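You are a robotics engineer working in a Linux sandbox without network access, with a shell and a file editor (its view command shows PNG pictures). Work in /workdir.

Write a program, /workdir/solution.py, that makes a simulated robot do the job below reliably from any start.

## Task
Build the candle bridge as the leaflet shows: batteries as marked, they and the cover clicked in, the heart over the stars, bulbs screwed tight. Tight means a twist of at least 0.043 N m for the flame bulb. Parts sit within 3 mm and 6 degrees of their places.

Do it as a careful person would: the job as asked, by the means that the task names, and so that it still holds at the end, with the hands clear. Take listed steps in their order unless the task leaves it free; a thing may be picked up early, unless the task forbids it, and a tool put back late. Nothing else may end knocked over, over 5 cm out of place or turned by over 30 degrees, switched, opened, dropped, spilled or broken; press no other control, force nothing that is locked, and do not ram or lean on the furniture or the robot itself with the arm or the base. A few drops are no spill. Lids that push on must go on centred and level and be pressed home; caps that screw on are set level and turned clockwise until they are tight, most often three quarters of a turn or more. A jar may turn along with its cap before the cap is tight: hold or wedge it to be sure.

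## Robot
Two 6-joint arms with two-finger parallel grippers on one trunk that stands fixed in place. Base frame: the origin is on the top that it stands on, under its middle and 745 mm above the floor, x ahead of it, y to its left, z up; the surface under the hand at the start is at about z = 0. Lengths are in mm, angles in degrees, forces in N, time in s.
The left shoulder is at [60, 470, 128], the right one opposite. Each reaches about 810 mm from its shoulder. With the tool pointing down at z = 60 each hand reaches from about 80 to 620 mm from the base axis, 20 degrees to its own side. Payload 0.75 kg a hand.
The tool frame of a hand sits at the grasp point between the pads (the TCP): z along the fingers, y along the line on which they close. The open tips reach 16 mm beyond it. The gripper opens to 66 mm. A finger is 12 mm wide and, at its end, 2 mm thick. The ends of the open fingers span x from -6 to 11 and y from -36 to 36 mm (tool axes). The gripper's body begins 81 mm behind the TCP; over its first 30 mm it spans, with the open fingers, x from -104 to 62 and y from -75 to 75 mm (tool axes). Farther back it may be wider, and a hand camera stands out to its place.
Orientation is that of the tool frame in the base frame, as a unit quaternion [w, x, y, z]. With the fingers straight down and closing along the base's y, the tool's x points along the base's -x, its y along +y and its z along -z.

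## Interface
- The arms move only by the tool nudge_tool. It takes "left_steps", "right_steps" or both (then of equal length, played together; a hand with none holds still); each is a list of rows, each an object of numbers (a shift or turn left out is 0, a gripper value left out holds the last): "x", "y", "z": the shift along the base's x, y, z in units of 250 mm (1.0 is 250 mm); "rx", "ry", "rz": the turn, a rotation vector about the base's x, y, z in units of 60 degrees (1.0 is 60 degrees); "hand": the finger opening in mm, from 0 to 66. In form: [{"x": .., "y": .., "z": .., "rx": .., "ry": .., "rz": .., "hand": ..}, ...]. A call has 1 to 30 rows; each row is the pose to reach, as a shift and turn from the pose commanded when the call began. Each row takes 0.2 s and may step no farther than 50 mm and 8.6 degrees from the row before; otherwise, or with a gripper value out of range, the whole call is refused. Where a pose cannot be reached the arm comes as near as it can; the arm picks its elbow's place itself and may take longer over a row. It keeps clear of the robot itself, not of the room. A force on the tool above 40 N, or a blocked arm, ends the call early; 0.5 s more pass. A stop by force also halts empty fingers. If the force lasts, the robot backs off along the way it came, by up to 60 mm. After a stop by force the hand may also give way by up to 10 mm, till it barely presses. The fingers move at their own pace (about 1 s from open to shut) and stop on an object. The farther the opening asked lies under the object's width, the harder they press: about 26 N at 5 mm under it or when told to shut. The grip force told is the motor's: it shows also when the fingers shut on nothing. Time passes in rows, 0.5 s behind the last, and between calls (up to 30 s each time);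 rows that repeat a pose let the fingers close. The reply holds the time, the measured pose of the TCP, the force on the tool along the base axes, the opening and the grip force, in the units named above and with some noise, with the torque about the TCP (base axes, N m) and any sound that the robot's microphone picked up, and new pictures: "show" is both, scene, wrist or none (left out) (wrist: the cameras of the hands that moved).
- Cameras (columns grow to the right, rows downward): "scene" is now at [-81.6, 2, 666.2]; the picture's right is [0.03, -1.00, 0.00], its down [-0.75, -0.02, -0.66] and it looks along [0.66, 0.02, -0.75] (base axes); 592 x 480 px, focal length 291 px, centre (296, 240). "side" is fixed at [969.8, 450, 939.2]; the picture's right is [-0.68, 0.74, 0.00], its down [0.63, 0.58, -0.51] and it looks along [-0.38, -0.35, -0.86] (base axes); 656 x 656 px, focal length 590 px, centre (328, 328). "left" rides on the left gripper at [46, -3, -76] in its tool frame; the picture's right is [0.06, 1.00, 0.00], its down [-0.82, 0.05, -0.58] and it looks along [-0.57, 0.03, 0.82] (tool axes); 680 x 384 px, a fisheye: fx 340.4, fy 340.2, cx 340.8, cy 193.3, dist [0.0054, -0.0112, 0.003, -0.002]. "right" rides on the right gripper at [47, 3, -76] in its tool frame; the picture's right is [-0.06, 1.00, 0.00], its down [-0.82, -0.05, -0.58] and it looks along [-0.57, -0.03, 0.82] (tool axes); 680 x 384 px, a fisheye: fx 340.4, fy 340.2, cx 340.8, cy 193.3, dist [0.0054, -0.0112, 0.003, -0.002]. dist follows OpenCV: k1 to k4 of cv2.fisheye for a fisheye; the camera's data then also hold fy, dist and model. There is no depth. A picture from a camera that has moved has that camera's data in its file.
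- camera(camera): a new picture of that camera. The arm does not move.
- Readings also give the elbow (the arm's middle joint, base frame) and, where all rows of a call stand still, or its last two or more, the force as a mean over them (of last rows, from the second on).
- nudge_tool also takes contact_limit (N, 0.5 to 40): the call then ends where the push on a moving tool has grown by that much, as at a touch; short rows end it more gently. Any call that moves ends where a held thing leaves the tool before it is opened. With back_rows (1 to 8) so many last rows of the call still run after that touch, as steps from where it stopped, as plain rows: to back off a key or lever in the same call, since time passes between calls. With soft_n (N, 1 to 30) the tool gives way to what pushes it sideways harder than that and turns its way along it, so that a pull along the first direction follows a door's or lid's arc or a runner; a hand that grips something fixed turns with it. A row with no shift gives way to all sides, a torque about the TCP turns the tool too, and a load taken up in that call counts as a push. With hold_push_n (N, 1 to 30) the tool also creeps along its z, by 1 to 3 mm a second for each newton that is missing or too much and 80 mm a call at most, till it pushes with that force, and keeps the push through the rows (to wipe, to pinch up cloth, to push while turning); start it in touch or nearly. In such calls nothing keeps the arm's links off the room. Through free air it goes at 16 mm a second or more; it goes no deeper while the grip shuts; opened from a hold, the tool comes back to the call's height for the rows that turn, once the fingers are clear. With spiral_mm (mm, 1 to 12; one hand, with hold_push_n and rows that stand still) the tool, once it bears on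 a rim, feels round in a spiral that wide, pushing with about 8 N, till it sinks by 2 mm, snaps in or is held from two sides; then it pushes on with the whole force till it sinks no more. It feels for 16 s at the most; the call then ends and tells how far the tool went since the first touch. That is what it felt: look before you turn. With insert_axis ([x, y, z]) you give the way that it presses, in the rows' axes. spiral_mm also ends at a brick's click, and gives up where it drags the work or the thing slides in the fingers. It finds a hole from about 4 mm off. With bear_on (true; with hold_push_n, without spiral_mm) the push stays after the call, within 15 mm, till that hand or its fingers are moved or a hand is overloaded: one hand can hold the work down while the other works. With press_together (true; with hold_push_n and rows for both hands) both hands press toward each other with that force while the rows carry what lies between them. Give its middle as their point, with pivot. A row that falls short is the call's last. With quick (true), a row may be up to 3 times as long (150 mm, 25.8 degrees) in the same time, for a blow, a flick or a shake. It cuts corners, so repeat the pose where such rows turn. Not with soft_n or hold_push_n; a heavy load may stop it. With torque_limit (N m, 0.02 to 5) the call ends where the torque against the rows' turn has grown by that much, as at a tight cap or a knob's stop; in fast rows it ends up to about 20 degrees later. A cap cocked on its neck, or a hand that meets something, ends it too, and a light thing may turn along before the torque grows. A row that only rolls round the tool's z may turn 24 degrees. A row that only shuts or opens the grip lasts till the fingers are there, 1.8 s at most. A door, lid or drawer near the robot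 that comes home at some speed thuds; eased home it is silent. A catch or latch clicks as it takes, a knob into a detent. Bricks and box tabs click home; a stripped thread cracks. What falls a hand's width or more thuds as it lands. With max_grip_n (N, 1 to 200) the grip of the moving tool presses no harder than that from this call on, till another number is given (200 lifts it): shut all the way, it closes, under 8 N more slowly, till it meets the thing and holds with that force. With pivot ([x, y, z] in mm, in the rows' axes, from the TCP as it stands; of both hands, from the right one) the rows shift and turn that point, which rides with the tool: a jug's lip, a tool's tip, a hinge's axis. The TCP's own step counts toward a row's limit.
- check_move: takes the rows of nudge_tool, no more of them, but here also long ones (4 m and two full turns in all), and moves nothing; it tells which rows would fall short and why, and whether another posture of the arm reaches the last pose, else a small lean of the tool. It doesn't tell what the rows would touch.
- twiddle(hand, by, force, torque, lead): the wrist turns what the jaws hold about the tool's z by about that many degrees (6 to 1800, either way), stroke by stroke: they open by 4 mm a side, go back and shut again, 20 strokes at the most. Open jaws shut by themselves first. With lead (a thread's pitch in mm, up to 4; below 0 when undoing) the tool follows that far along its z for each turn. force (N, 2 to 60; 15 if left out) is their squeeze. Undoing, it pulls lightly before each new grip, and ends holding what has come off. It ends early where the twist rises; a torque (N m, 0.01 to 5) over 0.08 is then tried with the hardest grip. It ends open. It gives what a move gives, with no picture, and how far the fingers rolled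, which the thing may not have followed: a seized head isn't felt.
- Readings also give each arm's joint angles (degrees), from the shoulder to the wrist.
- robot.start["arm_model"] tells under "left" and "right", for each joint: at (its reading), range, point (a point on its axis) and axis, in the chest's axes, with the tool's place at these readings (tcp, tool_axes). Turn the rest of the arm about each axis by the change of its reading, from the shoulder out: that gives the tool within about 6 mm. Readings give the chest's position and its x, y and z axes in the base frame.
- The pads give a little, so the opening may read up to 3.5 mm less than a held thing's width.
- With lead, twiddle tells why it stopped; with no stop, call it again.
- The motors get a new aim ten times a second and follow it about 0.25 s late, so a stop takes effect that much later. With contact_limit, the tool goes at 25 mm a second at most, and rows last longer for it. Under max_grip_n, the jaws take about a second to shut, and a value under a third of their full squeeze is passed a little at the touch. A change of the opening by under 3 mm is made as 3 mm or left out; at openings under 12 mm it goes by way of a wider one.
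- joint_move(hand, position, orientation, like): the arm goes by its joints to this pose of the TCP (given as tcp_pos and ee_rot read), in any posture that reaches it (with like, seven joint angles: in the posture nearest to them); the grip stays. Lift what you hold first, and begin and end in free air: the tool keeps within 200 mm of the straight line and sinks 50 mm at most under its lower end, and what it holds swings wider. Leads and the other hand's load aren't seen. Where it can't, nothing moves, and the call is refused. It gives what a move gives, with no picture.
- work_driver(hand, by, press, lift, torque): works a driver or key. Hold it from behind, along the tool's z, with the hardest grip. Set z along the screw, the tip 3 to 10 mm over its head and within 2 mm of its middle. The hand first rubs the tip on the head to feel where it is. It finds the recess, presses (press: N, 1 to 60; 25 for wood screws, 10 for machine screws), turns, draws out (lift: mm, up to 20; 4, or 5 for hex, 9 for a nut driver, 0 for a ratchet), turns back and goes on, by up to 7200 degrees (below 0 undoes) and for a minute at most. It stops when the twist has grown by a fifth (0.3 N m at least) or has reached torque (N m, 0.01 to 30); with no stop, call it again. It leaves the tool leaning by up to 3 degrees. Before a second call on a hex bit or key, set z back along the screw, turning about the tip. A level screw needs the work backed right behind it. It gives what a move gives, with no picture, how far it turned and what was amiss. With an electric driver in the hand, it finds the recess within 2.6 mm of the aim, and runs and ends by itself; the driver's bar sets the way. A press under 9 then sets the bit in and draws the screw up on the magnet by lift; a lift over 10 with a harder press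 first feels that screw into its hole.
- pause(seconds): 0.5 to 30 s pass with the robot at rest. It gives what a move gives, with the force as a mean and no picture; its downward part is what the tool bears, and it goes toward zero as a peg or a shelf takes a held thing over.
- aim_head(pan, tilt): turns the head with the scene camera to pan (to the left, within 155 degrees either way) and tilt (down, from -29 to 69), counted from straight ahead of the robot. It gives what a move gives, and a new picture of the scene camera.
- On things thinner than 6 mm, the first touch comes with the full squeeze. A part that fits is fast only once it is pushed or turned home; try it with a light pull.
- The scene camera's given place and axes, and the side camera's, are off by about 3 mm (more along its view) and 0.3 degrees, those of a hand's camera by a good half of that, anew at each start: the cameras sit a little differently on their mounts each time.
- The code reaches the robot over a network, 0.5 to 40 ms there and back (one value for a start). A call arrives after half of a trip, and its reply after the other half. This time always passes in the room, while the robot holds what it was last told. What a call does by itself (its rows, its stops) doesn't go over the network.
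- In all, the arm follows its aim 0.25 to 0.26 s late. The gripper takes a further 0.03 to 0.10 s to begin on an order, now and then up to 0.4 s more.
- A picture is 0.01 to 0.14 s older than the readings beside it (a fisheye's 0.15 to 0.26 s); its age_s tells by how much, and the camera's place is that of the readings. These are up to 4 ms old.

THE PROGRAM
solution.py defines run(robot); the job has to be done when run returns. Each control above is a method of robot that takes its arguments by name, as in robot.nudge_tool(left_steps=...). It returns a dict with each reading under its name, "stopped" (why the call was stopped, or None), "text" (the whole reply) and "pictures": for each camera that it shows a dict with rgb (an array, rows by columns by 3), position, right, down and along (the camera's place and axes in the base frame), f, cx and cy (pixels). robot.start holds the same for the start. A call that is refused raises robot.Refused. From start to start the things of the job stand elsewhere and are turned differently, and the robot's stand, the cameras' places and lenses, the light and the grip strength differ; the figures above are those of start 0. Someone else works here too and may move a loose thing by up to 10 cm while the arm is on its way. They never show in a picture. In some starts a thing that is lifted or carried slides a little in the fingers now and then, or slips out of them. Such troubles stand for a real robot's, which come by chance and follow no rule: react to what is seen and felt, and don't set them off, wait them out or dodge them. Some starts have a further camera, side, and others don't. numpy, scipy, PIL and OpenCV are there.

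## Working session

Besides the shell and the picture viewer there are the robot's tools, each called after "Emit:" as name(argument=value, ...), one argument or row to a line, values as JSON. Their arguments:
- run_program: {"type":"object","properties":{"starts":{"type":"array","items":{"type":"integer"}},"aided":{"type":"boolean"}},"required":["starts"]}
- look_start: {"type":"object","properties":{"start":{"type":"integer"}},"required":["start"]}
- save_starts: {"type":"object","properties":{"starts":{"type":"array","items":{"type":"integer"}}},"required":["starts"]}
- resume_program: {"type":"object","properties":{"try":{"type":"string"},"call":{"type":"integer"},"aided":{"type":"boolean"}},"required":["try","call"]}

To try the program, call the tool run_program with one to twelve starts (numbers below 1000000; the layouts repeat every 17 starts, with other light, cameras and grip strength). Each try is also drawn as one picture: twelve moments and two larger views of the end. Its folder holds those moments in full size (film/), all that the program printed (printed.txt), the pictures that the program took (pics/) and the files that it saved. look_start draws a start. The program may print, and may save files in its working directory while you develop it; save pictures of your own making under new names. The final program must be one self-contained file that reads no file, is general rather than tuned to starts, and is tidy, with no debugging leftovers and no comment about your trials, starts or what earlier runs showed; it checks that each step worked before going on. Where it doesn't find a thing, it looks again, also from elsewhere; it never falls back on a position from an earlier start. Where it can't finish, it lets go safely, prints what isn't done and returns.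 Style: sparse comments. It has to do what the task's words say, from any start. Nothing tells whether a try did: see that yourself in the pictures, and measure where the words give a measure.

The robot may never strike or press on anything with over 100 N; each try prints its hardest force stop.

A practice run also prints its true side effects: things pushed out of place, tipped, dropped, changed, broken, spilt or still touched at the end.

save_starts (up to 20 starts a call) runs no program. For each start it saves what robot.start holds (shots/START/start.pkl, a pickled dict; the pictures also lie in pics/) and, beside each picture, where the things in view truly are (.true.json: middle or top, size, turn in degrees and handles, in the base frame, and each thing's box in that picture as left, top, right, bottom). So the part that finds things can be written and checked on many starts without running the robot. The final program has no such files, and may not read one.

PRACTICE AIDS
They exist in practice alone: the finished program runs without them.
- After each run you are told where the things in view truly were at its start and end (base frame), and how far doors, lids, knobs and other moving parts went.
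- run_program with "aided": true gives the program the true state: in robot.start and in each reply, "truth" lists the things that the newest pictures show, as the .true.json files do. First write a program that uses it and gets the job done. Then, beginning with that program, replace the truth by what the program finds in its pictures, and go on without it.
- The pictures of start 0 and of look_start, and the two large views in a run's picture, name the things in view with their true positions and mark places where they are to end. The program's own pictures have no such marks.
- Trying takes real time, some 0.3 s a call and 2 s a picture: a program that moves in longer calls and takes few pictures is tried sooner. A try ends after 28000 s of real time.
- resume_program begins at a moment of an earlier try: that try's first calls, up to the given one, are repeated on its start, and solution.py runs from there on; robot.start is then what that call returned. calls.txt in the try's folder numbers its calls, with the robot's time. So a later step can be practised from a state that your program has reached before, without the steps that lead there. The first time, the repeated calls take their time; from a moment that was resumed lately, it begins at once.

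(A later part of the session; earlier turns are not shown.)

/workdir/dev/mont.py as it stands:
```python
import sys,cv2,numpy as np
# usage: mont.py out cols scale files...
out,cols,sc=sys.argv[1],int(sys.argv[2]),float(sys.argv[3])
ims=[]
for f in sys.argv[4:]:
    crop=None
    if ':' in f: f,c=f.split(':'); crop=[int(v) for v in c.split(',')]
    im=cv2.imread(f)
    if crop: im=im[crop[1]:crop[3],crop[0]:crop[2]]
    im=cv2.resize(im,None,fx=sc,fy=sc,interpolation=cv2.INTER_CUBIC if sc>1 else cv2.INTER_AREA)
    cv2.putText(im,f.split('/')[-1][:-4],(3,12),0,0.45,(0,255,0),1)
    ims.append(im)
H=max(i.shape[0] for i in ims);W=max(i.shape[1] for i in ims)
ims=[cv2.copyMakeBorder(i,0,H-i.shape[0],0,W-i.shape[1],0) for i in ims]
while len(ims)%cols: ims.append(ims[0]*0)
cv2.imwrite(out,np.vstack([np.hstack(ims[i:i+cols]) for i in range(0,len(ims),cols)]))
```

```bash
cd /workdir; cat src/30_view.py; cat dev/tools.py; cat dev/mock.py
```

```text
# ---------------------------------------------------------------- pictures and fitting

class View:
    """A picture with the pose of its camera and whatever blocks its sight."""

    def __init__(self, picture):
        self.rgb = picture['rgb'].astype(np.float32)
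        u, _, v = np.linalg.svd(np.c_[picture['right'], picture['down'], picture['along']])
        self.pose = at(*picture['position'])
        self.pose[:3, :3] = u @ v
        self.f = np.array([picture['f'], picture.get('fy', picture['f'])])
        self.centre = np.array([picture['cx'], picture['cy']]) - .5
        self.dist = picture.get('dist')
        self.log = np.log(cv2.GaussianBlur(self.rgb, (0, 0), .8) + 12)
        self.blocker = Shape()
        self.doubt = np.zeros((6, 0))
        self._slopes = {}

    def _bend(self, t):
        return t * (1 + t * t * np.polyval(self.dist[::-1], t * t))

    def pixels(self, q):
        if self.dist is None:
            return q[..., :2] / np.maximum(q[..., 2:], 1e-3) * self.f + self.centre
        r = np.hypot(q[..., 0], q[..., 1]) + 1e-9
        t = np.minimum(np.arctan2(r, q[..., 2]), 1.5)
        return q[..., :2] * (self._bend(t) / r)[..., None] * self.f + self.centre

    def project(self, points):
        return self.pixels(carry(inv(self.pose), points))

    def mm_per_px(self, q):
        return np.linalg.norm(q, axis=-1) / self.f[0]

    def rays(self, uv):
        m = (np.asarray(uv, float) - self.centre) / self.f
        r = np.linalg.norm(m, axis=-1, keepdims=True) + 1e-9
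        t = np.arctan(r) if self.dist is None else r
        for _ in range(0 if self.dist is None else 4):
            t = t + r - self._bend(t)
        return np.concatenate([m / r * np.sin(t), np.cos(t)], -1) @ self.pose[:3, :3].T

    def on_level(self, uv, z):
        d = self.rays(uv)
        return pos(self.pose) + d * (z - self.pose[2, 3]) / np.minimum(d[..., 2:], -.02)

    def inside(self, uv, rim=4):
        h, w = self.rgb.shape[:2]
        ok = (uv[..., 0] > rim) & (uv[..., 0] < w - 1 - rim) & (uv[..., 1] > rim) & (uv[..., 1] < h - 1 - rim)
        return ok if self.dist is None else ok & (np.linalg.norm(uv - self.centre, axis=-1) < 355)

    def clear(self, q):
        """Which points (camera frame) the picture can show."""
        return self.inside(self.pixels(q)) & ~self.blocker.hides(np.zeros(3), q, spare=0, grow=1.2)

    def slopes(self, blur):
        if blur not in self._slopes:
            smooth = cv2.GaussianBlur(self.log, (0, 0), blur)
            self._slopes[blur] = [np.gradient(smooth, axis=a) * 2.5 * np.hypot(blur, 1.3) for a in (1, 0)]
        return self._slopes[blur]

    def sample(self, image, uv):
        uv = uv.astype(np.float32)
        return cv2.remap(image, uv[..., 0], uv[..., 1], cv2.INTER_LINEAR, borderMode=cv2.BORDER_REPLICATE)


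class Fit:
    """Fits a shape to a view. The columns of `slack` are the one-sigma twists that its pose may take."""

    def __init__(self, view, shape, pose, slack, camera=True, search=True):
        self.view, self.shape, self.prior = view, shape, pose
        self.doubt = view.doubt if camera else np.zeros((6, 0))
        self.k = self.doubt.shape[1]
        self.slack = slack
        self.basis = np.c_[-lever(pos(pose) - pos(view.pose)) @ self.doubt, slack]
        self.z = np.zeros(self.basis.shape[1])
        self.information = np.zeros((len(self.z),) * 2)
        self.seen = self.matched = 0
        self.scatter = np.inf
        best = None
        for z in self._starts() if search else [self.z]:
            self.z = z
            for reach in (7, 5, 3.5, 2.5, 2.5):
                self._refine(reach)
            merit = self.matched - .4 * self.seen - self.z @ self.z
            if best is None or merit > best[0]:
                best = merit, self.z, self.information, self.seen, self.matched, self.scatter
        _, self.z, self.information, self.seen, self.matched, self.scatter = best
        self.camera, self.pose = self._poses(self.z)
        self.share = self.matched / max(self.seen, 1)

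    def _poses(self, z):
        return (twisted(self.view.pose, self.doubt @ z[:self.k]), twisted(self.prior, self.slack @ z[self.k:]))

    def _edges(self, z, everywhere=False):
        camera, pose = self._poses(z)
        T = inv(camera) @ pose
        p, out, kind = self.shape.edges(pos(inv(T)))
        q, out = carry(T, p), out @ T[:3, :3].T
        keep = self.view.inside(self.view.pixels(q), -30) if everywhere else self.view.clear(q)
        q, out, kind = q[keep], out[keep], kind[keep]
        R = camera[:3, :3]
        arm = (q - pos(T)) @ R.T
        basis = np.c_[-lever(pos(pose) - pos(camera)) @ self.doubt, self.slack]
        moves = basis[None, :3] + np.cross(basis[3:].T[None] * RAD, arm[:, None]).transpose(0, 2, 1)
        return q, out, kind, np.einsum('ji,njk->nik', R, moves)

    def _starts(self):
        """Promising poses from a random search over the prior, narrowed in rounds."""
        view, rng = self.view, np.random.default_rng(0)
        q, out, kind, moves = self._edges(self.z, everywhere=True)
        if len(q) < 6:
            return [self.z]
        pick = rng.permutation(len(q))[:220]
        q, out, kind, moves = q[pick], out[pick], kind[pick], moves[pick]
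        uv, mix = view.pixels(q), MIXES[np.where(kind == ANY, LIGHT, kind)]
        normal = unit(view.pixels(q + .2 * out) - uv)
        grid = np.stack(np.meshgrid(np.arange(0, view.rgb.shape[1], 4.), np.arange(0, view.rgb.shape[0], 4.)), -1)
        rays = view.rays(grid.reshape(-1, 2)) @ view.pose[:3, :3]
        usable = view.clear(rays * np.median(np.linalg.norm(q, axis=1))).reshape(grid.shape[:2]).astype(np.float32)
        sensitivity = (view.pixels(q[:, None] + .02 * moves.transpose(0, 2, 1)) - uv[:, None]) / .02
        gain, axes = np.linalg.eigh(np.einsum('nia,nja->ij', sensitivity, sensitivity) / len(q))
        gain = np.sqrt(np.maximum(gain, 1e-9))
        if gain.max() < 1.5:
            return [self.z]

        def score(zs, blur):
            p = view.pixels(q + np.einsum('nik,sk->sni', moves, zs))
            gx, gy = (np.einsum('snc,nc->sn', view.sample(g, p), mix) for g in view.slopes(blur))
            rise = -(gx * normal[:, 0] + gy * normal[:, 1])
            rise = np.where(kind == ANY, abs(rise), rise)
            rise = np.clip((rise - .6 * abs(gx * normal[:, 1] - gy * normal[:, 0])) / .3, 0, 1)
            ok = view.sample(usable, p / 4) * view.inside(p)
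            return (rise * ok + .25 * (1 - ok)).mean(1) - .004 * (zs * zs).sum(1)

        live = gain > .7
        zs = (rng.normal(size=(int(np.clip(60 * gain.max(), 300, 3000)), len(gain))) * 1.3 * live) @ axes.T
        starts = zs[:0]
        for blur, step in ((5., 7.), (5., 5.), (3., 3.5), (3., 2.5), (1.5, 2.), (1.5, 0.)):
            if blur > gain.max() and step:
                continue
            order = np.argsort(-score(zs, blur))
            starts = []
            for z in zs[order[:400]]:
                if len(starts) < 12 and all(norm((z - s) @ axes * gain) > 3 + step for s in starts):
                    starts.append(z)
            noise = rng.normal(size=(70 * len(starts), len(gain))) * np.minimum(step / gain, .8) * live
            zs = np.vstack([starts, np.repeat(starts, 70, 0) + noise @ axes.T])
        return starts[:3]

    def _offsets(self, q, out, kind, reach):
        """How far out (px) the picture's edge lies from each model point, and how sure that is."""
        view = self.view
        t = np.arange(-reach - 4, reach + 4.1, .5)
        uv = view.pixels(q[:, None] + out[:, None] * (view.mm_per_px(q)[:, None] * t)[..., None])
        slope = -gaussian_filter1d(view.sample(view.log, uv), 1.5, axis=1, order=1) * 8
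        rise = np.where(kind[:, None] == ANY, .5 * np.linalg.norm(slope, axis=2),
                        np.einsum('ntc,nc->nt', slope, MIXES[kind]))
        peak = (rise[:, 8:-8] >= rise[:, 7:-9]) & (rise[:, 8:-8] >= rise[:, 9:-7])
        merit = np.minimum(rise[:, 8:-8], .5) * peak * np.exp(-.5 * (t[8:-8] / reach) ** 2)
        rows, i = np.arange(len(q)), merit.argmax(1) + 8
        strength = np.where(merit.max(1) > 0, rise[rows, i], 0)

        # The edge lies where the colour changes fastest between the colours on its two sides.
        colour = view.sample(view.rgb, uv)
        change = unit(colour[rows, i + 5] - colour[rows, i - 5])
        steep = gaussian_filter1d(np.einsum('ntc,nc->nt', colour, change), 2., order=1)
        i = i - 3 + steep[rows[:, None], i[:, None] + np.arange(-3, 4)].argmax(1)
        a, b, c = steep[rows, i - 1], steep[rows, i], steep[rows, i + 1]
        offset = t[i] + .25 * np.clip((a - c) / np.minimum(a - 2 * b + c, -1e-6), -1, 1)
        return offset, np.clip((strength - .05) / .1, 0, 1)

    def _refine(self, reach):
        q, out, kind, moves = self._edges(self.z)
        self.seen, self.matched = len(q), 0
        if len(q) < 4:
            return
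        offset, sure = self._offsets(q, out, kind, reach)
        J = np.einsum('ni,nik->nk', out, moves) / self.view.mm_per_px(q)[:, None]
        step, spread = np.zeros(len(self.z)), reach / 4
        for _ in range(6):
            miss = offset - J @ step
            weight = sure / (1 + (miss / spread) ** 2) ** 2 / (1.5 * spread) ** 2
            self.information = J.T @ (weight[:, None] * J)
            step = np.linalg.solve(self.information + np.eye(len(step)), J.T @ (weight * offset) - self.z)
        self.z = self.z + step
        miss = abs(offset - J @ step)
        good = (sure > .3) & (miss < 1.2)
        self.matched = int(good.sum())
        self.scatter = float(np.sqrt(np.mean(miss[good] ** 2))) if good.any() else np.inf

    def spread(self):
        """The one-sigma twists that remain of the pose as the camera sees it."""
        return self.basis @ np.linalg.cholesky(np.linalg.inv(self.information + np.eye(len(self.z))))

    def lining(self):
        """The picture's colours just inside the fitted edges."""
        q, out, _, _ = self._edges(self.z)
        return self.view.sample(self.view.log, self.view.pixels(q - 2 * out)[None])

    def good(self, share=.55, count=20):
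        return self.share >= share and self.matched >= count


def slack(shift=0., rise=0., tilt=0., spin=0.):
    """Twists for a thing that stands on a level surface."""
    return np.diag([shift, shift, rise, tilt, tilt, spin])

import sys,glob,pickle,json,time
sys.path.insert(0,'/workdir/dev')
from lg import readlog
import os
for _f in sorted(glob.glob('/workdir/'+os.environ.get('SRC','src')+'/*.py')): exec(compile(open(_f).read(),_f,'exec'))
np.set_printoptions(precision=2,suppress=True,linewidth=220)
COL=[(0,0,255),(255,255,255),(255,0,255),(255,128,0),(0,255,255),(0,255,0),(255,255,0),(200,255,200),(128,128,255)]
def draw(view,items,s=1,gamma=.75,text=None,block=False):
    im=(255*(view.rgb[:,:,::-1]/255.)**gamma).astype(np.uint8)
    if block:
        g=np.stack(np.meshgrid(np.arange(im.shape[1]*1.),np.arange(im.shape[0]*1.)),-1)[::2,::2]
        m=view.clear(view.rays(g.reshape(-1,2))@view.pose[:3,:3]*200).reshape(g.shape[:2]).astype(np.uint8)
        cs,_=cv2.findContours(m,cv2.RETR_LIST,cv2.CHAIN_APPROX_NONE); cv2.drawContours(im,[c*2 for c in cs],-1,(0,255,0),1)
    if s!=1: im=cv2.resize(im,None,fx=s,fy=s,interpolation=cv2.INTER_CUBIC)
    for it in items:
        if isinstance(it,Fit): shape,T=it.shape,inv(it.camera)@it.pose
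        else: shape,T=it[0],inv(view.pose)@it[1]
        p,o,k=shape.edges(pos(inv(T))); q=carry(T,p); ok=view.clear(q)
        for u,kk in zip(view.pixels(q[ok]),k[ok]): cv2.circle(im,tuple(int(v) for v in np.round(((u+.5)*s-.5)*8)),8,(0,255,0) if isinstance(it,Fit) else COL[kk],-1,cv2.LINE_AA,3)
    if text: cv2.putText(im,text,(3,14),0,.5,(0,0,0),3); cv2.putText(im,text,(3,14),0,.5,(255,255,255),1)
    return im
def sheet(ims,cols,name='/workdir/tmp/a.png'):
    H=max(i.shape[0] for i in ims);W=max(i.shape[1] for i in ims)
    ims=[cv2.copyMakeBorder(i,0,H-i.shape[0],0,W-i.shape[1],0) for i in ims]
    while len(ims)%cols: ims.append(ims[0]*0)
    cv2.imwrite(name,np.vstack([np.hstack(ims[i:i+cols]) for i in range(0,len(ims),cols)]))
def rect_im(view,T,xr,yr,s=4,gamma=.7):
    x,y=np.meshgrid(np.arange(xr[0],xr[1],1/s),np.arange(yr[1],yr[0],-1/s))
    uv=view.project(carry(T,np.stack([x,y,0*x],-1))).astype(np.float32)
    im=np.clip(cv2.remap(view.rgb[:,:,::-1].copy(),uv[...,0],uv[...,1],cv2.INTER_CUBIC),0,255); im=(255*(im/255.)**gamma).astype(np.uint8)
    st=5 if s>=6 else 10
    for v in range(int(np.ceil(xr[0]/st)*st),int(xr[1]),st):
        a=int((v-xr[0])*s); cv2.line(im,(a,0),(a,6),(0,255,0))
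        if v%(2*st)==0: cv2.putText(im,str(v),(a-8,18),0,.35,(0,255,0))
    for v in range(int(np.ceil(yr[0]/st)*st),int(yr[1]),st):
        a=int((yr[1]-v)*s); cv2.line(im,(0,a),(6,a),(0,255,0)); cv2.putText(im,str(v),(8,a+3),0,.35,(0,255,0))
    return im

from scipy.spatial import cKDTree
def refine(make,theta,obs,sigma=3.,iters=6,reach0=5,verbose=True):
    """obs: list of (view, pose, slack, camera, extra); make(theta, extra)->Shape"""
    theta=np.array(theta,float); t0=theta.copy(); sigma=np.broadcast_to(sigma,theta.shape); fits=[None]*len(obs)
    for it in range(iters):
        H=np.diag(1/sigma**2); g=-(theta-t0)/sigma**2; reach=max(2.5,reach0-it); tot=[0,0]
        for i,(v,pose,sl,cam,extra) in enumerate(obs):
            sh=make(theta,extra)
            if fits[i] is None: fits[i]=Fit(v,sh,pose,sl,cam)
            f=fits[i]; f.shape=sh; f._refine(reach); f._refine(reach); f.camera,f.pose=f._poses(f.z)
            q,out,kind,moves=f._edges(f.z)
            if len(q)<8: continue
            off,sure=f._offsets(q,out,kind,reach); mm=v.mm_per_px(q); tot[0]+=f.matched; tot[1]+=f.seen
            Jz=np.einsum('ni,nik->nk',out,moves)/mm[:,None]; T=inv(f.camera)@f.pose; Jt=[]
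            for j in range(len(theta)):
                t=theta.copy(); t[j]+=.01; p=carry(T,make(t,extra).edges(pos(inv(T)))[0]); d,k=cKDTree(p).query(q)
                Jt.append(np.where(d<.05,((p[k]-q)*out).sum(1),0)/.01/mm)
            Jt=np.array(Jt).T; sp=reach/4; w=sure/(1+(off/sp)**2)**2/(1.5*sp)**2
            A=Jz.T@(w[:,None]*Jz)+np.eye(Jz.shape[1]); B=Jz.T@(w[:,None]*Jt); gz=Jz.T@(w*off)-f.z
            H+=Jt.T@(w[:,None]*Jt)-B.T@np.linalg.solve(A,B); g+=Jt.T@(w*off)-B.T@np.linalg.solve(A,gz)
        theta+=np.linalg.solve(H,g)*1.3
        if verbose: print(it,theta,tot)
    print('sd',np.sqrt(np.diag(np.linalg.inv(H))))
    return theta,fits

class _U(pickle.Unpickler):
    def persistent_load(self, n): return globals()[n]
def loadjob(path):
    return _U(open('/workdir/runs/' + path + '.ckpt', 'rb')).load()
class Replay:
    """feeds logged pictures to an arm's look()"""
    def __init__(s): s.rep=None
    def camera(s, camera): return s.rep
def views(run, job, side):
    arm=getattr(job,side); arm.robot=Replay()
    for i,(n,k,r) in enumerate(readlog('/workdir/runs/'+run)):
        if r and side+'_tcp_pos' in r: arm.take(r)
        if n=='camera' and k['camera']==side:
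            arm.robot.rep=r; yield i,arm.look()
def resid(f,s=2,gamma=.6,gain=6):
    v=f.view; im=draw(v,[],s=s,gamma=gamma); q,out,kind,_=f._edges(f.z); off,sure=f._offsets(q,out,kind,2.5)
    u=v.pixels(q); n=unit(v.pixels(q+.2*out)-u)
    for a,b,o,su in zip(u,n,off,sure):
        p=((a+.5)*s-.5); c=(0,255,0) if su>.3 and abs(o)<1.2 else (255,0,0) if su<=.3 else (0,0,255)
        cv2.line(im,tuple(int(x) for x in p*8),tuple(int(x) for x in (p+b*o*s*gain*(su>.3))*8),c,1,cv2.LINE_AA,3); cv2.circle(im,tuple(int(x) for x in p*8),10,c,-1,cv2.LINE_AA,3)
    return im
"""Kinematic dry run: perfect arms, fits that return their prior.  mock.py layouts [-v] [-p dx]"""
import sys; sys.path.insert(0,'/workdir/dev')
import tools; from tools import *
G=vars(tools); np.set_printoptions(precision=0)
L=pickle.load(open('/workdir/tmp/layouts.pkl','rb')); START=pickle.load(open('/workdir/shots/0/start.pkl','rb'))
V='-v' in sys.argv; DX=float(sys.argv[sys.argv.index('-p')+1]) if '-p' in sys.argv else 0
SEED=int(sys.argv[sys.argv.index('-s')+1]) if '-s' in sys.argv else 0
def who(k=2,n=2):
    f=sys._getframe(k); o=[]
    while f and len(o)<n:
        if f.f_code.co_name not in('<lambda>','fit','<listcomp>','<genexpr>'): o.append(f.f_code.co_name)
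        f=f.f_back
    return '<'.join(o)
class Robot:
    start=START
    class Refused(Exception): pass
    def camera(s,camera): return {'pictures':START['pictures']}
    def aim_head(s,**k): return {'pictures':START['pictures']}
S={}
def note(*a): S['notes'].append(' '.join(map(str,a)))
def finit(s,view,shape,pose,slack,camera=True,search=True):
    s.view,s.shape,s.prior,s.slack=view,shape,pose,slack; s.doubt=view.doubt if camera else np.zeros((6,0)); s.k=s.doubt.shape[1]
    s.basis=np.c_[-lever(pos(pose)-pos(view.pose))@s.doubt,slack]; s.z=np.zeros(s.basis.shape[1]); s.information=np.eye(len(s.z))
    s.seen=len(s._edges(s.z)[0]); s.matched=int(.8*s.seen); s.share=.8; s.camera,s.pose=view.pose,pose
    w=who(2,2)
    if V or s.seen<25: note('seen',w,s.seen)
Fit.__init__=finit
G['contrast']=lambda v,m,T,a,b:(note('hidden',who()) if min(v.clear(carry(inv(v.pose)@T,p)).mean() for p in(a,b))<.9 else None,1.)[1]
def put(a,T): a.q=a.joints_for(T); a.command=T
def follow(a,poses):
    job=S['job']; S['rows']+=len(poses)+5
    if not all(a.reaches(T,-5) for T in poses): note('UNREACH',who(2,3),max(a.stretch(T) for T in poses).__round__(),a.joints_for(poses[-1]))
    w=who(2,3)
    if w.startswith('travel'):
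        c=job.clearance(a,poses)
        if a.held and a.held.kind in('cover','arch','battery'): note(a.held.kind+' z',max(T[2,3] for T in poses).round(),'c',c.min().round())
        if V or c.min()<3 or 'face' in w and c[-1]<25: note('clear',w,'%.0f end %.0f'%(c.min(),c[-1]),*(['stretch %.0f'%a.stretch(poses[-1]),a.joints_for(poses[-1])] if V else []))
    put(a,poses[-1]); return True
def fingers(a,o,**k):
    if o==0:
        f=sys._getframe(1).f_locals; o=f.get('width',19.4)-1
    a.opening=o
def bear(a,T,force,rows=3):
    if force>=8: a.snapped=True
    return True
def roll(a,x):
    a.q=a.q+np.r_[0,0,0,0,0,x]; S['rows']+=5+abs(x)/8
    if abs(a.q[5])>174: note('ROLL LIMIT',a.q[5].round())
    if a.opening<21: S['turn']+=x
Arm.follow=follow; Arm.settle=lambda a,T,*x,**k:put(a,T); Arm.fingers=fingers; Arm.bear=bear; Arm.roll=roll; Arm.rest=lambda a:None
Arm.find_fingertips=lambda a:None; Arm.twist=property(lambda a:.14 if S['turn']>1080 else .035)
def spot(j,kind,shape,view=None):
    old=[t for t in j.things if t.kind==kind]
    return old[0].pose if old else shifted(S['L'][{'plinth':'P','left tray':'L','right tray':'R','leaflet':'F'}[kind]],(DX*(kind=='plinth'),0,0))
Hands.spot=spot
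_choose=Bench.choose
def choose(j,arm,*a,**k):
    r=_choose(j,arm,*a,**k); w=who(2,1)
    if w not in('overlook','peer'): note(w[:6],list(r.keywords.values()) if isinstance(r,partial) else (pos(r) if np.ndim(r)==2 else r))
    return r
Bench.choose=choose
_stroke=Job.stroke
def stroke(j,arm,length,free):
    if free>=THREAD-181: note(arm.side,'stroke',round(length),'tilt',round(180-lean_of(arm.pose)))
    return _stroke(j,arm,length,free)
Job.stroke=stroke
for n in map(int,sys.argv[1].split(',')):
    rng=np.random.default_rng(n+100*SEED); S.update(L=L[n],rows=0,notes=[],turn=0); job=S['job']=Job(Robot()); print('=== layout',n); t0=time.time(); line_=''
    for a in job.arms: a.errors[:6]=rng.normal(size=6)*[1,.6,.8,2,1.5,1.5]; a.covariance*=.01
    for name,step in job.steps():
        S['notes']=[]; S['turn']=0
        if '-f' in sys.argv and name.split()[0] in('battery','sleeve','bulb'):
            kind,i=name.split(); t=job.cells[int(i)-1] if kind=='battery' else job.parts[kind][int(i)-1]
            while True:
                p=pos(t.pose)+(pos(job.plinth.pose)-pos(t.pose))*rng.uniform(0,1)+rng.normal(size=3)*30
                T=flat(*p[:2],job.ground(t,p),rng.uniform(0,360))@RESTS[kind if kind=='battery' else 'fallen '+kind]
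                pts=carry(T,np.vstack(t.shape.corners))
                if job.obstacles(job.left,[t],pts,50).gap(pts).min()>0 and p[0]>340: break
            t.put(None,T); t.askew=True; note('FELL',p[:2])
        if '-q' in sys.argv and name.startswith(('tight','last')): continue
        ok=job.attempt(name,step,3)
        if not ok and '-f' in sys.argv:
            note('FAILED'); ok=True; t.put(job.arch,at(POSTS[int(i)-1],0,STEPS[int(i)-1]+(3 if kind=='sleeve' else 64))) if kind!='battery' else t.put(job.plinth,at(z=21)); job.left.held=None
        if V: print(name,':','\n    '.join(S['notes']))
        elif S['notes']: line_+=' | '+name.replace('tightening bulb','screw').replace('battery','cell')+': '+'; '.join(S['notes']).replace('dress ','')
        if not ok: line_+=' FAILED '+name; break
    job.finish(); print(line_,'| %.0f s, cpu %.0f'%(S['rows']*.2,time.time()-t0))
```

```bash
cd /workdir; grep -A28 Traceback runs/033_start6/notes.txt | cut -c1-160 | grep -v "\^\^\|~~~"; sed -n '/^249 DEVDROP/,/^272 /p' runs/033_start4/notes.txt | cut -c1-150 | head -50; grep -E "^TRUTH" runs/033_start10/notes.txt | head -1
```

```text
Traceback (most recent call last):
  File "solution.py", line 2255, in drops
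    with _ctx.redirect_stdout(_LOG): ok = job.attempt(name, step, 6)
  File "solution.py", line 2052, in attempt
    step()
  File "solution.py", line 1665, in fit_cell
    self.take_cell(cell, place)
  File "solution.py", line 1640, in take_cell
    self.locate(arm, cell, yaw_of(cell.pose))
  File "solution.py", line 1219, in locate
    self.search(arm, thing)
  File "solution.py", line 2239, in searching
    try: search(self, arm, thing)
  File "solution.py", line 1253, in search
    for guess in self.recognise(arm, thing, point, 220, .5):
  File "solution.py", line 1285, in recognise
    and coloured(fit.lining(), PATCHES[thing.kind][0]).mean() > .12
  File "solution.py", line 614, in lining
    return self.view.sample(self.view.log, self.view.pixels(q - 2 * out)[None])
  File "solution.py", line 479, in sample
249 DEVDROP cover (4, 0.9) [329.   52.7  57.2]
250 fingers 0 r [330.8  50.8  79.2] F [3.7 6.2 1. ] tq -0.02 open 0.0 held [329.6  52.7  57.2]  
250 TROUBLE dropping<follow<glide<go the thing slipped out
cover: the thing slipped out
252 fingers 18.5 r [330.8  51.1  77.7] F [ 2.7  4.8 -0. ] tq 0.02 open 18.1   
254 glide<withdraw<recover miss [ 0.2  0.  -1.5] r [331.   51.1 100.2] F [ 1.2  2.8 -5.5] tq -0.02 open 18.1   
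255 travel<park<recognise miss [-0.7 -0.5  0.1] l [309.3 507.1 300.1] F [7.5 0.8 4.1] tq -0.06 open 65.7   
255 choose overlook<recognise [62.7  8.   0. ]
256 travel<overlook<recognise miss [ 0.2 -1.2 -1.1] r [293.1 -19.8 232.4] F [ 9.  16.4  5.3] tq 0.04 open 18.1   
257 fingers 66.0 r [292.5 -20.9 232. ] F [ 8.7 16.7  5.6] tq 0.00 open 65.9   
258    fit 198 recognise<search<searching 144/202 sc 0.28 moved [-7.3 18.6 45.8 -0.2 -0.4 -0.2]
258    fit 199 recognise<search<searching 96/187 sc 0.32 moved [ -2.3  -0.2  27.9 -11.3  -1.9  -3.8]
258    fit 200 recognise<search<searching 49/151 sc 0.13 moved [ 6.6  6.8  3.8  2.1 -0.2  0.6]
258    fit 201 recognise<search<searching 73/153 sc 0.43 moved [  4.9  -1.4   6.8 -24.4  -8.   -6.7]
258    fit 202 recognise<search<searching 43/85 sc 0.20 moved [-4.8 11.1  1.8  6.9  0.1 -7.5]
258 choose overlook<recognise [64.3  8.   0. ]
259 travel<overlook<recognise miss [0.2 0.2 1. ] r [302.1  33.5 145.4] F [ -6.5 -14.1  -3. ] tq 0.06 open 65.9   
260    fit 203 recognise<search<searching 122/154 sc 0.30 moved [-8.  16.9 27.1 -0.3 -2.9 -0.1]
260    fit 204 recognise<search<searching 137/179 sc 0.30 moved [-9.8 -9.3 28.5 -0.3 -0.2 -0.2]
260 FOUND cover [320.5  77.9  74.5] x [ 0.1  1.  -0. ] z [-0.  0.  1.]
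260 choose overlook<locate [86. 16.  0.]
261 travel<overlook<locate miss [1.  0.4 0.6] r [319.2  44.8 176. ] F [ 0.8  2.2 -4.3] tq 0.04 open 65.9   
262    fit 205 fit<sight<need 115/133 sc 0.22 moved [ 7.5 -2.   5.   0.1 -0.4 -0.1] cam [-0.4  0.1 -0.2  0.   0.   0. ]
262 choose posture<fit_cover {'spin': 0, 'tilt': 14}
262 choose fit_cover<drops 9
263 travel<grasp<fit_cover miss [-1.3 -0.3 -1. ] r [318.9  67.5 129.7] F [-0.7 -1.2  2.6] tq 0.00 open 65.9   
264    fit 206 fit<sight<need 113/146 sc 0.26 moved [-1.8  4.  -8.8 -0.2  0.7  0. ] cam [ 0.5 -0.9  0.4 -0.1 -0.  -0. ]
265 fingers 30 r [319.2  66.5 126.6] F [2.  4.3 3.3] tq 0.00 open 30.0   
267 settle True [ 0.2  0.3 -0.1 -0.2 -0.1 -0.1] r [319.4  72.3 122. ] F [ -7.8 -17.3  -3.6] tq 0.03 open 30.0   
268 glide<go<grasp miss [-0.2 -0.9 -1.1] r [323.4  76.8  96. ] F [-1.2 -1.9  2.8] tq 0.02 open 30.0   
270 settle True [ 0.3 -0.2  0.3 -0.   0.1  0. ] r [324.6  78.4  93.6] F [ -7.5 -17.3  -2.1] tq -0.05 open 30.0   
271 fingers 0 r [324.8  78.4  93.9] F [ -7.7 -17.   -2.5] tq 0.01 open 0.0   
271 TROUBLE grasp<fit_cover<drops<<module> missed the cover
cover: missed the cover
273 fingers 18.5 r [324.9  78.4  93.8] F [ -6.2 -13.2  -1.9] tq -0.03 open 18.1   
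275 glide<withdraw<recover miss [-0.  -0.8 -2.6] r [324.6  77.  116.2] F [-2.1 -5.3 -3.9] tq -0.01 open 18.1   
276 glide<withdraw<recover miss [ 0.1 -0.5  1.4] r [324.7  76.5 141.6] F [ -8.7 -18.7  -4.9] tq -0.01 open 18.1   
276 choose overlook<locate [85.8 20.   0. ]
277 travel<overlook<locate miss [ 0.6 -0.3 -2.6] r [323.9  40.4 167.3] F [10.3 18.2  3.4] tq 0.01 open 18.1   
278 fingers 66.0 r [323.   39.4 168.2] F [ 1.9  3.9 -3.1] tq 0.02 open 65.9   
279    fit 207 fit<sight<locate 114/148 sc 0.25 moved [ 3.  -5.6  6.3 -0.5 -0.5 -0.1] cam [-0.1  0.2 -0.2  0.   0.   0. ]
279 choose posture<fit_cover {'spin': 0, 'tilt': 14}
279 choose fit_cover<drops 9
280 travel<grasp<fit_cover miss [-1.6 -0.4  0.4] r [320.1  66.4 128.7] F [ -7.1 -16.4  -3.6] tq 0.03 open 65.9   
281    fit 208 fit<sight<need 113/147 sc 0.28 moved [-2.5  4.8 -6.4  0.4  0.5  0.1] cam [ 0.6 -1.   0.3 -0.1 -0.  -0. ]
282 fingers 30 r [321.1  66.5 129.5] F [ -7.6 -16.6  -3.6] tq 0.00 open 30.0   
283 settle True [-0.4 -0.4  0.9 -0.  -0.   0.1] r [319.2  70.9 122.9] F [-1.4 -3.5  2.4] tq 0.01 open 30.0   
284 glide<go<grasp miss [-0.5 -2.1 -3.8] r [323.6  74.9  93.2] F [ -5.7 -11.8  -0.9] tq 0.08 open 30.0   
285 settle True [-0.2 -0.4 -0.9 -0.3  0.1 -0. ] r [324.6  77.6  92.3] F [ -7.6 -17.4  -2.5] tq -0.06 open 30.0   
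286 fingers 0 r [324.6  77.5  92.6] F [ -7.6 -17.1  -2.5] tq 0.00 open 0.0   
TRUTH [('battery cover', [453.0, -139.0, 26.0], 172.0, 0)]
```

```bash
cd /workdir; cat src/10_geom.py; sed -n 1,95p src/20_shapes.py
```

```text
"""Builds the advent candle bridge: batteries, cover, arch, drip rings, sleeves, bulbs.

Parts are located by fitting their edges in the hand cameras. The same fits calibrate each arm, whose
readings are off by degrees. Lengths are in mm and angles in degrees; poses are 4x4 matrices.
"""
from functools import partial
from itertools import product

import cv2
import numpy as np
from scipy.ndimage import gaussian_filter1d
from scipy.spatial import ConvexHull
from scipy.spatial.transform import Rotation

X, Y, Z = np.eye(3)
RAD = np.pi / 180


class Trouble(Exception):
    """A step went wrong in a way that calls for a fresh look."""


class OutOfReach(Trouble):
    """No posture of an arm serves."""


# ---------------------------------------------------------------- geometry

def unit(v):
    return v / (np.linalg.norm(v, axis=-1, keepdims=True) + 1e-12)


def norm(v):
    return float(np.linalg.norm(v))


def wrap(angle):
    return (angle + 180) % 360 - 180


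def heading(v):
    return np.degrees(np.arctan2(v[1], v[0]))


def angle_between(a, b):
    return np.degrees(np.arccos(np.clip(unit(a) @ unit(b), -1, 1)))


def at(x=0., y=0., z=0.):
    T = np.eye(4)
    T[:3, 3] = x, y, z
    return T


def turn(vector):
    T = np.eye(4)
    T[:3, :3] = cv2.Rodrigues(np.asarray(vector, float) * RAD)[0]
    return T


def flat(x, y, z, yaw):
    return at(x, y, z) @ turn(Z * yaw)


def pos(T):
    return T[:3, 3].copy()


def yaw_of(T):
    return heading(T[:3, 0])


def lean_of(T):
    return angle_between(T[:3, 2], Z)


def rotvec(T):
    return Rotation.from_matrix(T[:3, :3]).as_rotvec(degrees=True)


def inv(T):
    return np.linalg.inv(T)


def carry(T, points):
    return np.asarray(points, float) @ T[:3, :3].T + T[:3, 3]


def shifted(T, shift):
    return at(*shift) @ T


def up(T, height):
    return shifted(T, Z * height)


def level(T):
    return flat(*pos(T), yaw_of(T))


def upright(T):
    """T turned the shortest way that makes its z vertical."""
    return twisted(T, np.r_[0, 0, 0, unit(np.cross(T[:3, 2], Z)) * lean_of(T)])


def twisted(T, twist, about=None):
    """T turned by twist[3:] about a point (its own origin by default), then shifted by twist[:3]."""
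    about = pos(T) if about is None else about
    return at(*(about + twist[:3])) @ turn(twist[3:]) @ at(*-about) @ T


def twist_between(A, B):
    return np.r_[pos(B) - pos(A), rotvec(B @ inv(A))]


def lever(r):
    """Maps a twist about a point to the same twist about the point r further on."""
    A = np.eye(6)
    A[:3, 3:] = np.cross(np.eye(3), r).T * RAD
    return A


def downward(yaw, tilt=0., toward=None):
    """Fingers down with the camera facing yaw; the tips are swung out by tilt toward a heading."""
    toward = yaw if toward is None else toward
    return turn(Z * toward) @ turn(-Y * tilt) @ turn(Z * (yaw - toward)) @ turn(Y * 180)


# ---------------------------------------------------------------- part models

# An edge is sought as a rise, from outside to inside, of one of these mixes of log R, G, B, or as any change.
MIXES = np.array([[1, -1, 0], [.33, .33, .33], [-.33, -.33, -.33], [-.6, 0, .6], [.6, 0, -.6], [-1.2, 1.2, 0],
                  [1, -2, 1], [0, 0, .8], [0, 0, 0]], np.float32)
RED, LIGHT, DARK, BLUE, GOLD, GREEN, GREY, PALE, ANY = range(len(MIXES))


def spokes(axis, n):
    u = unit(np.cross(axis, X if abs(axis[0]) < .9 else Y))
    t = np.arange(n)[:, None] * 2 * np.pi / n
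    return np.cos(t) * u + np.sin(t) * np.cross(axis, u)


class Shape:
    """Visible edges and occluding convex solids of a rigid thing."""

    def __init__(self):
        self.sharp, self.round, self.solids, self.corners = [], [], [], []

    def solid(self, points):
        self.solids.append(np.unique(ConvexHull(points).equations.round(5), axis=0))
        self.corners.append(np.array(points, float))
        return self

    def box(self, low, high):
        return self.solid([(x, y, z) for x in (low[0], high[0]) for y in (low[1], high[1]) for z in (low[2], high[2])])

    def edge(self, a, b, face, side, kind, crease=None, gap=4.):
        """An edge of the face with normal `face`; `side` is the normal of the face beyond it."""
        a, b = np.array(a, float), np.array(b, float)
        n = max(2, int(norm(b - a) / gap))
        points = a + (np.arange(n)[:, None] + .7) / (n + .4) * (b - a)
        self._add(points, unit(b - a), face, side, kind, crease)
        return self

    def _add(self, points, along, face, side, kind, crease):
        columns = [np.broadcast_to(v, points.shape) for v in (points, along, face, side)]
        kinds = np.tile([-1 if k is None else k for k in (kind, crease)], (len(points), 1))
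        self.sharp.append(np.hstack(columns + [kinds]))

    def outline(self, corners, face, kind, crease=None, gap=4., hole=False, skip=()):
        corners = np.array(corners, float)
        area = np.cross(corners, np.roll(corners, -1, 0)).sum(0) @ face
        for i, (a, b) in enumerate(zip(corners, np.roll(corners, -1, 0))):
            if i not in skip:
                side = unit(np.cross(b - a, face)) * np.sign(area) * (-1 if hole else 1)
                self.edge(a, b, face, side, kind, crease, gap)
        return self

    def circle(self, centre, radius, face, kind, crease=None, hole=False, n=28):
        out = spokes(face, n)
        self._add(np.array(centre) + radius * out, np.cross(face, out), face, -out if hole else out, kind, crease)
        return self

    def foot(self, centre, radius, axis, kind, n=28):
        """The far rim of a cylinder, seen past its wall."""
        out = spokes(axis, n)
        self._add(np.array(centre) + radius * out, np.cross(axis, out), out, -axis, kind, None)
        return self

    def bulges(self, profile, kind, n=40):
        """The rims at which an upright body of revolution bends."""
        out = spokes(Z, n)
        for (a, ra), (b, rb), (c, rc) in zip(profile, profile[1:], profile[2:]):
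            below, above = unit(out * (b - a) + Z * (ra - rb)), unit(out * (c - b) + Z * (rb - rc))
            self._add(Z * b + rb * out, np.cross(Z, out), above, below, kind, None)
        return self

    def turned(self, origin, axis, profile, kind, gap=3., solid=True):
        """The silhouette of a body of revolution; profile lists (height, radius)."""
        h, r = np.array(profile, float).T
        if kind is not None:
            n = max(2, int((h[-1] - h[0]) / gap))
            s = h[0] + (np.arange(n) + .6) / (n + .2) * (h[-1] - h[0])
            slope = (np.interp(s + .5, h, r) - np.interp(s - .5, h, r))
            self.round.append(np.c_[np.array(origin) + s[:, None] * axis, np.tile(axis, (n, 1)),
                                    np.interp(s, h, r), slope, np.full(n, kind)])
        if solid:
            out, few = spokes(axis, 12), slice(None, None, max(1, len(h) // 4))
            self.solid(np.vstack([np.array(origin) + a * axis + b * out for a, b in zip(h[few], r[few])]))
        return self

    def block(self, low, high, kind, crease=None, gap=4., solid=True):
        (a, b, c), (d, e, f) = low, high
        top = np.array([(a, b, f), (d, b, f), (d, e, f), (a, e, f)], float)
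        self.outline(top, Z, kind, crease, gap)
        for i, normal in enumerate((-Y, X, Y, -X)):
            p, q, down = top[i], top[(i + 1) % 4], Z * (c - f)
            self.outline([p, q, q + down, p + down], normal, kind, gap=gap, skip=(0,))
        return self.box(low, high) if solid else self

    def add(self, other, T=np.eye(4), edges=True):
        R = T[:3, :3]
```

```bash
cd /workdir; awk '/^130 DEVDROP/,/^246 /' runs/033_start11/notes.txt | awk '/ fit /{if($1!=p){printf "%s:%s ",$1,$3}; p=$1}' | cut -c1-600; echo; python dev/mont.py tmp/a.png 3 0.5 runs/033_start11/fit028.jpg runs/033_start11/fit063.jpg runs/033_start11/fit077.jpg $(awk '/^130 DEVDROP/,/^246 /' runs/033_start11/notes.txt | awk '/ fit /{if($1!=p){printf "runs/033_start11/fit%03d.jpg\n",$3}; p=$1}' | sed -n 4,9p)
```

```text
137:28 139:63 141:77 143:112 145:126 147:140 149:154 151:189 154:224 157:259 159:273 161:294 164:308 167:343 169:357 171:371 176:406 178:441 181:455 184:462 187:483 191:497 201:511 204:532 
```

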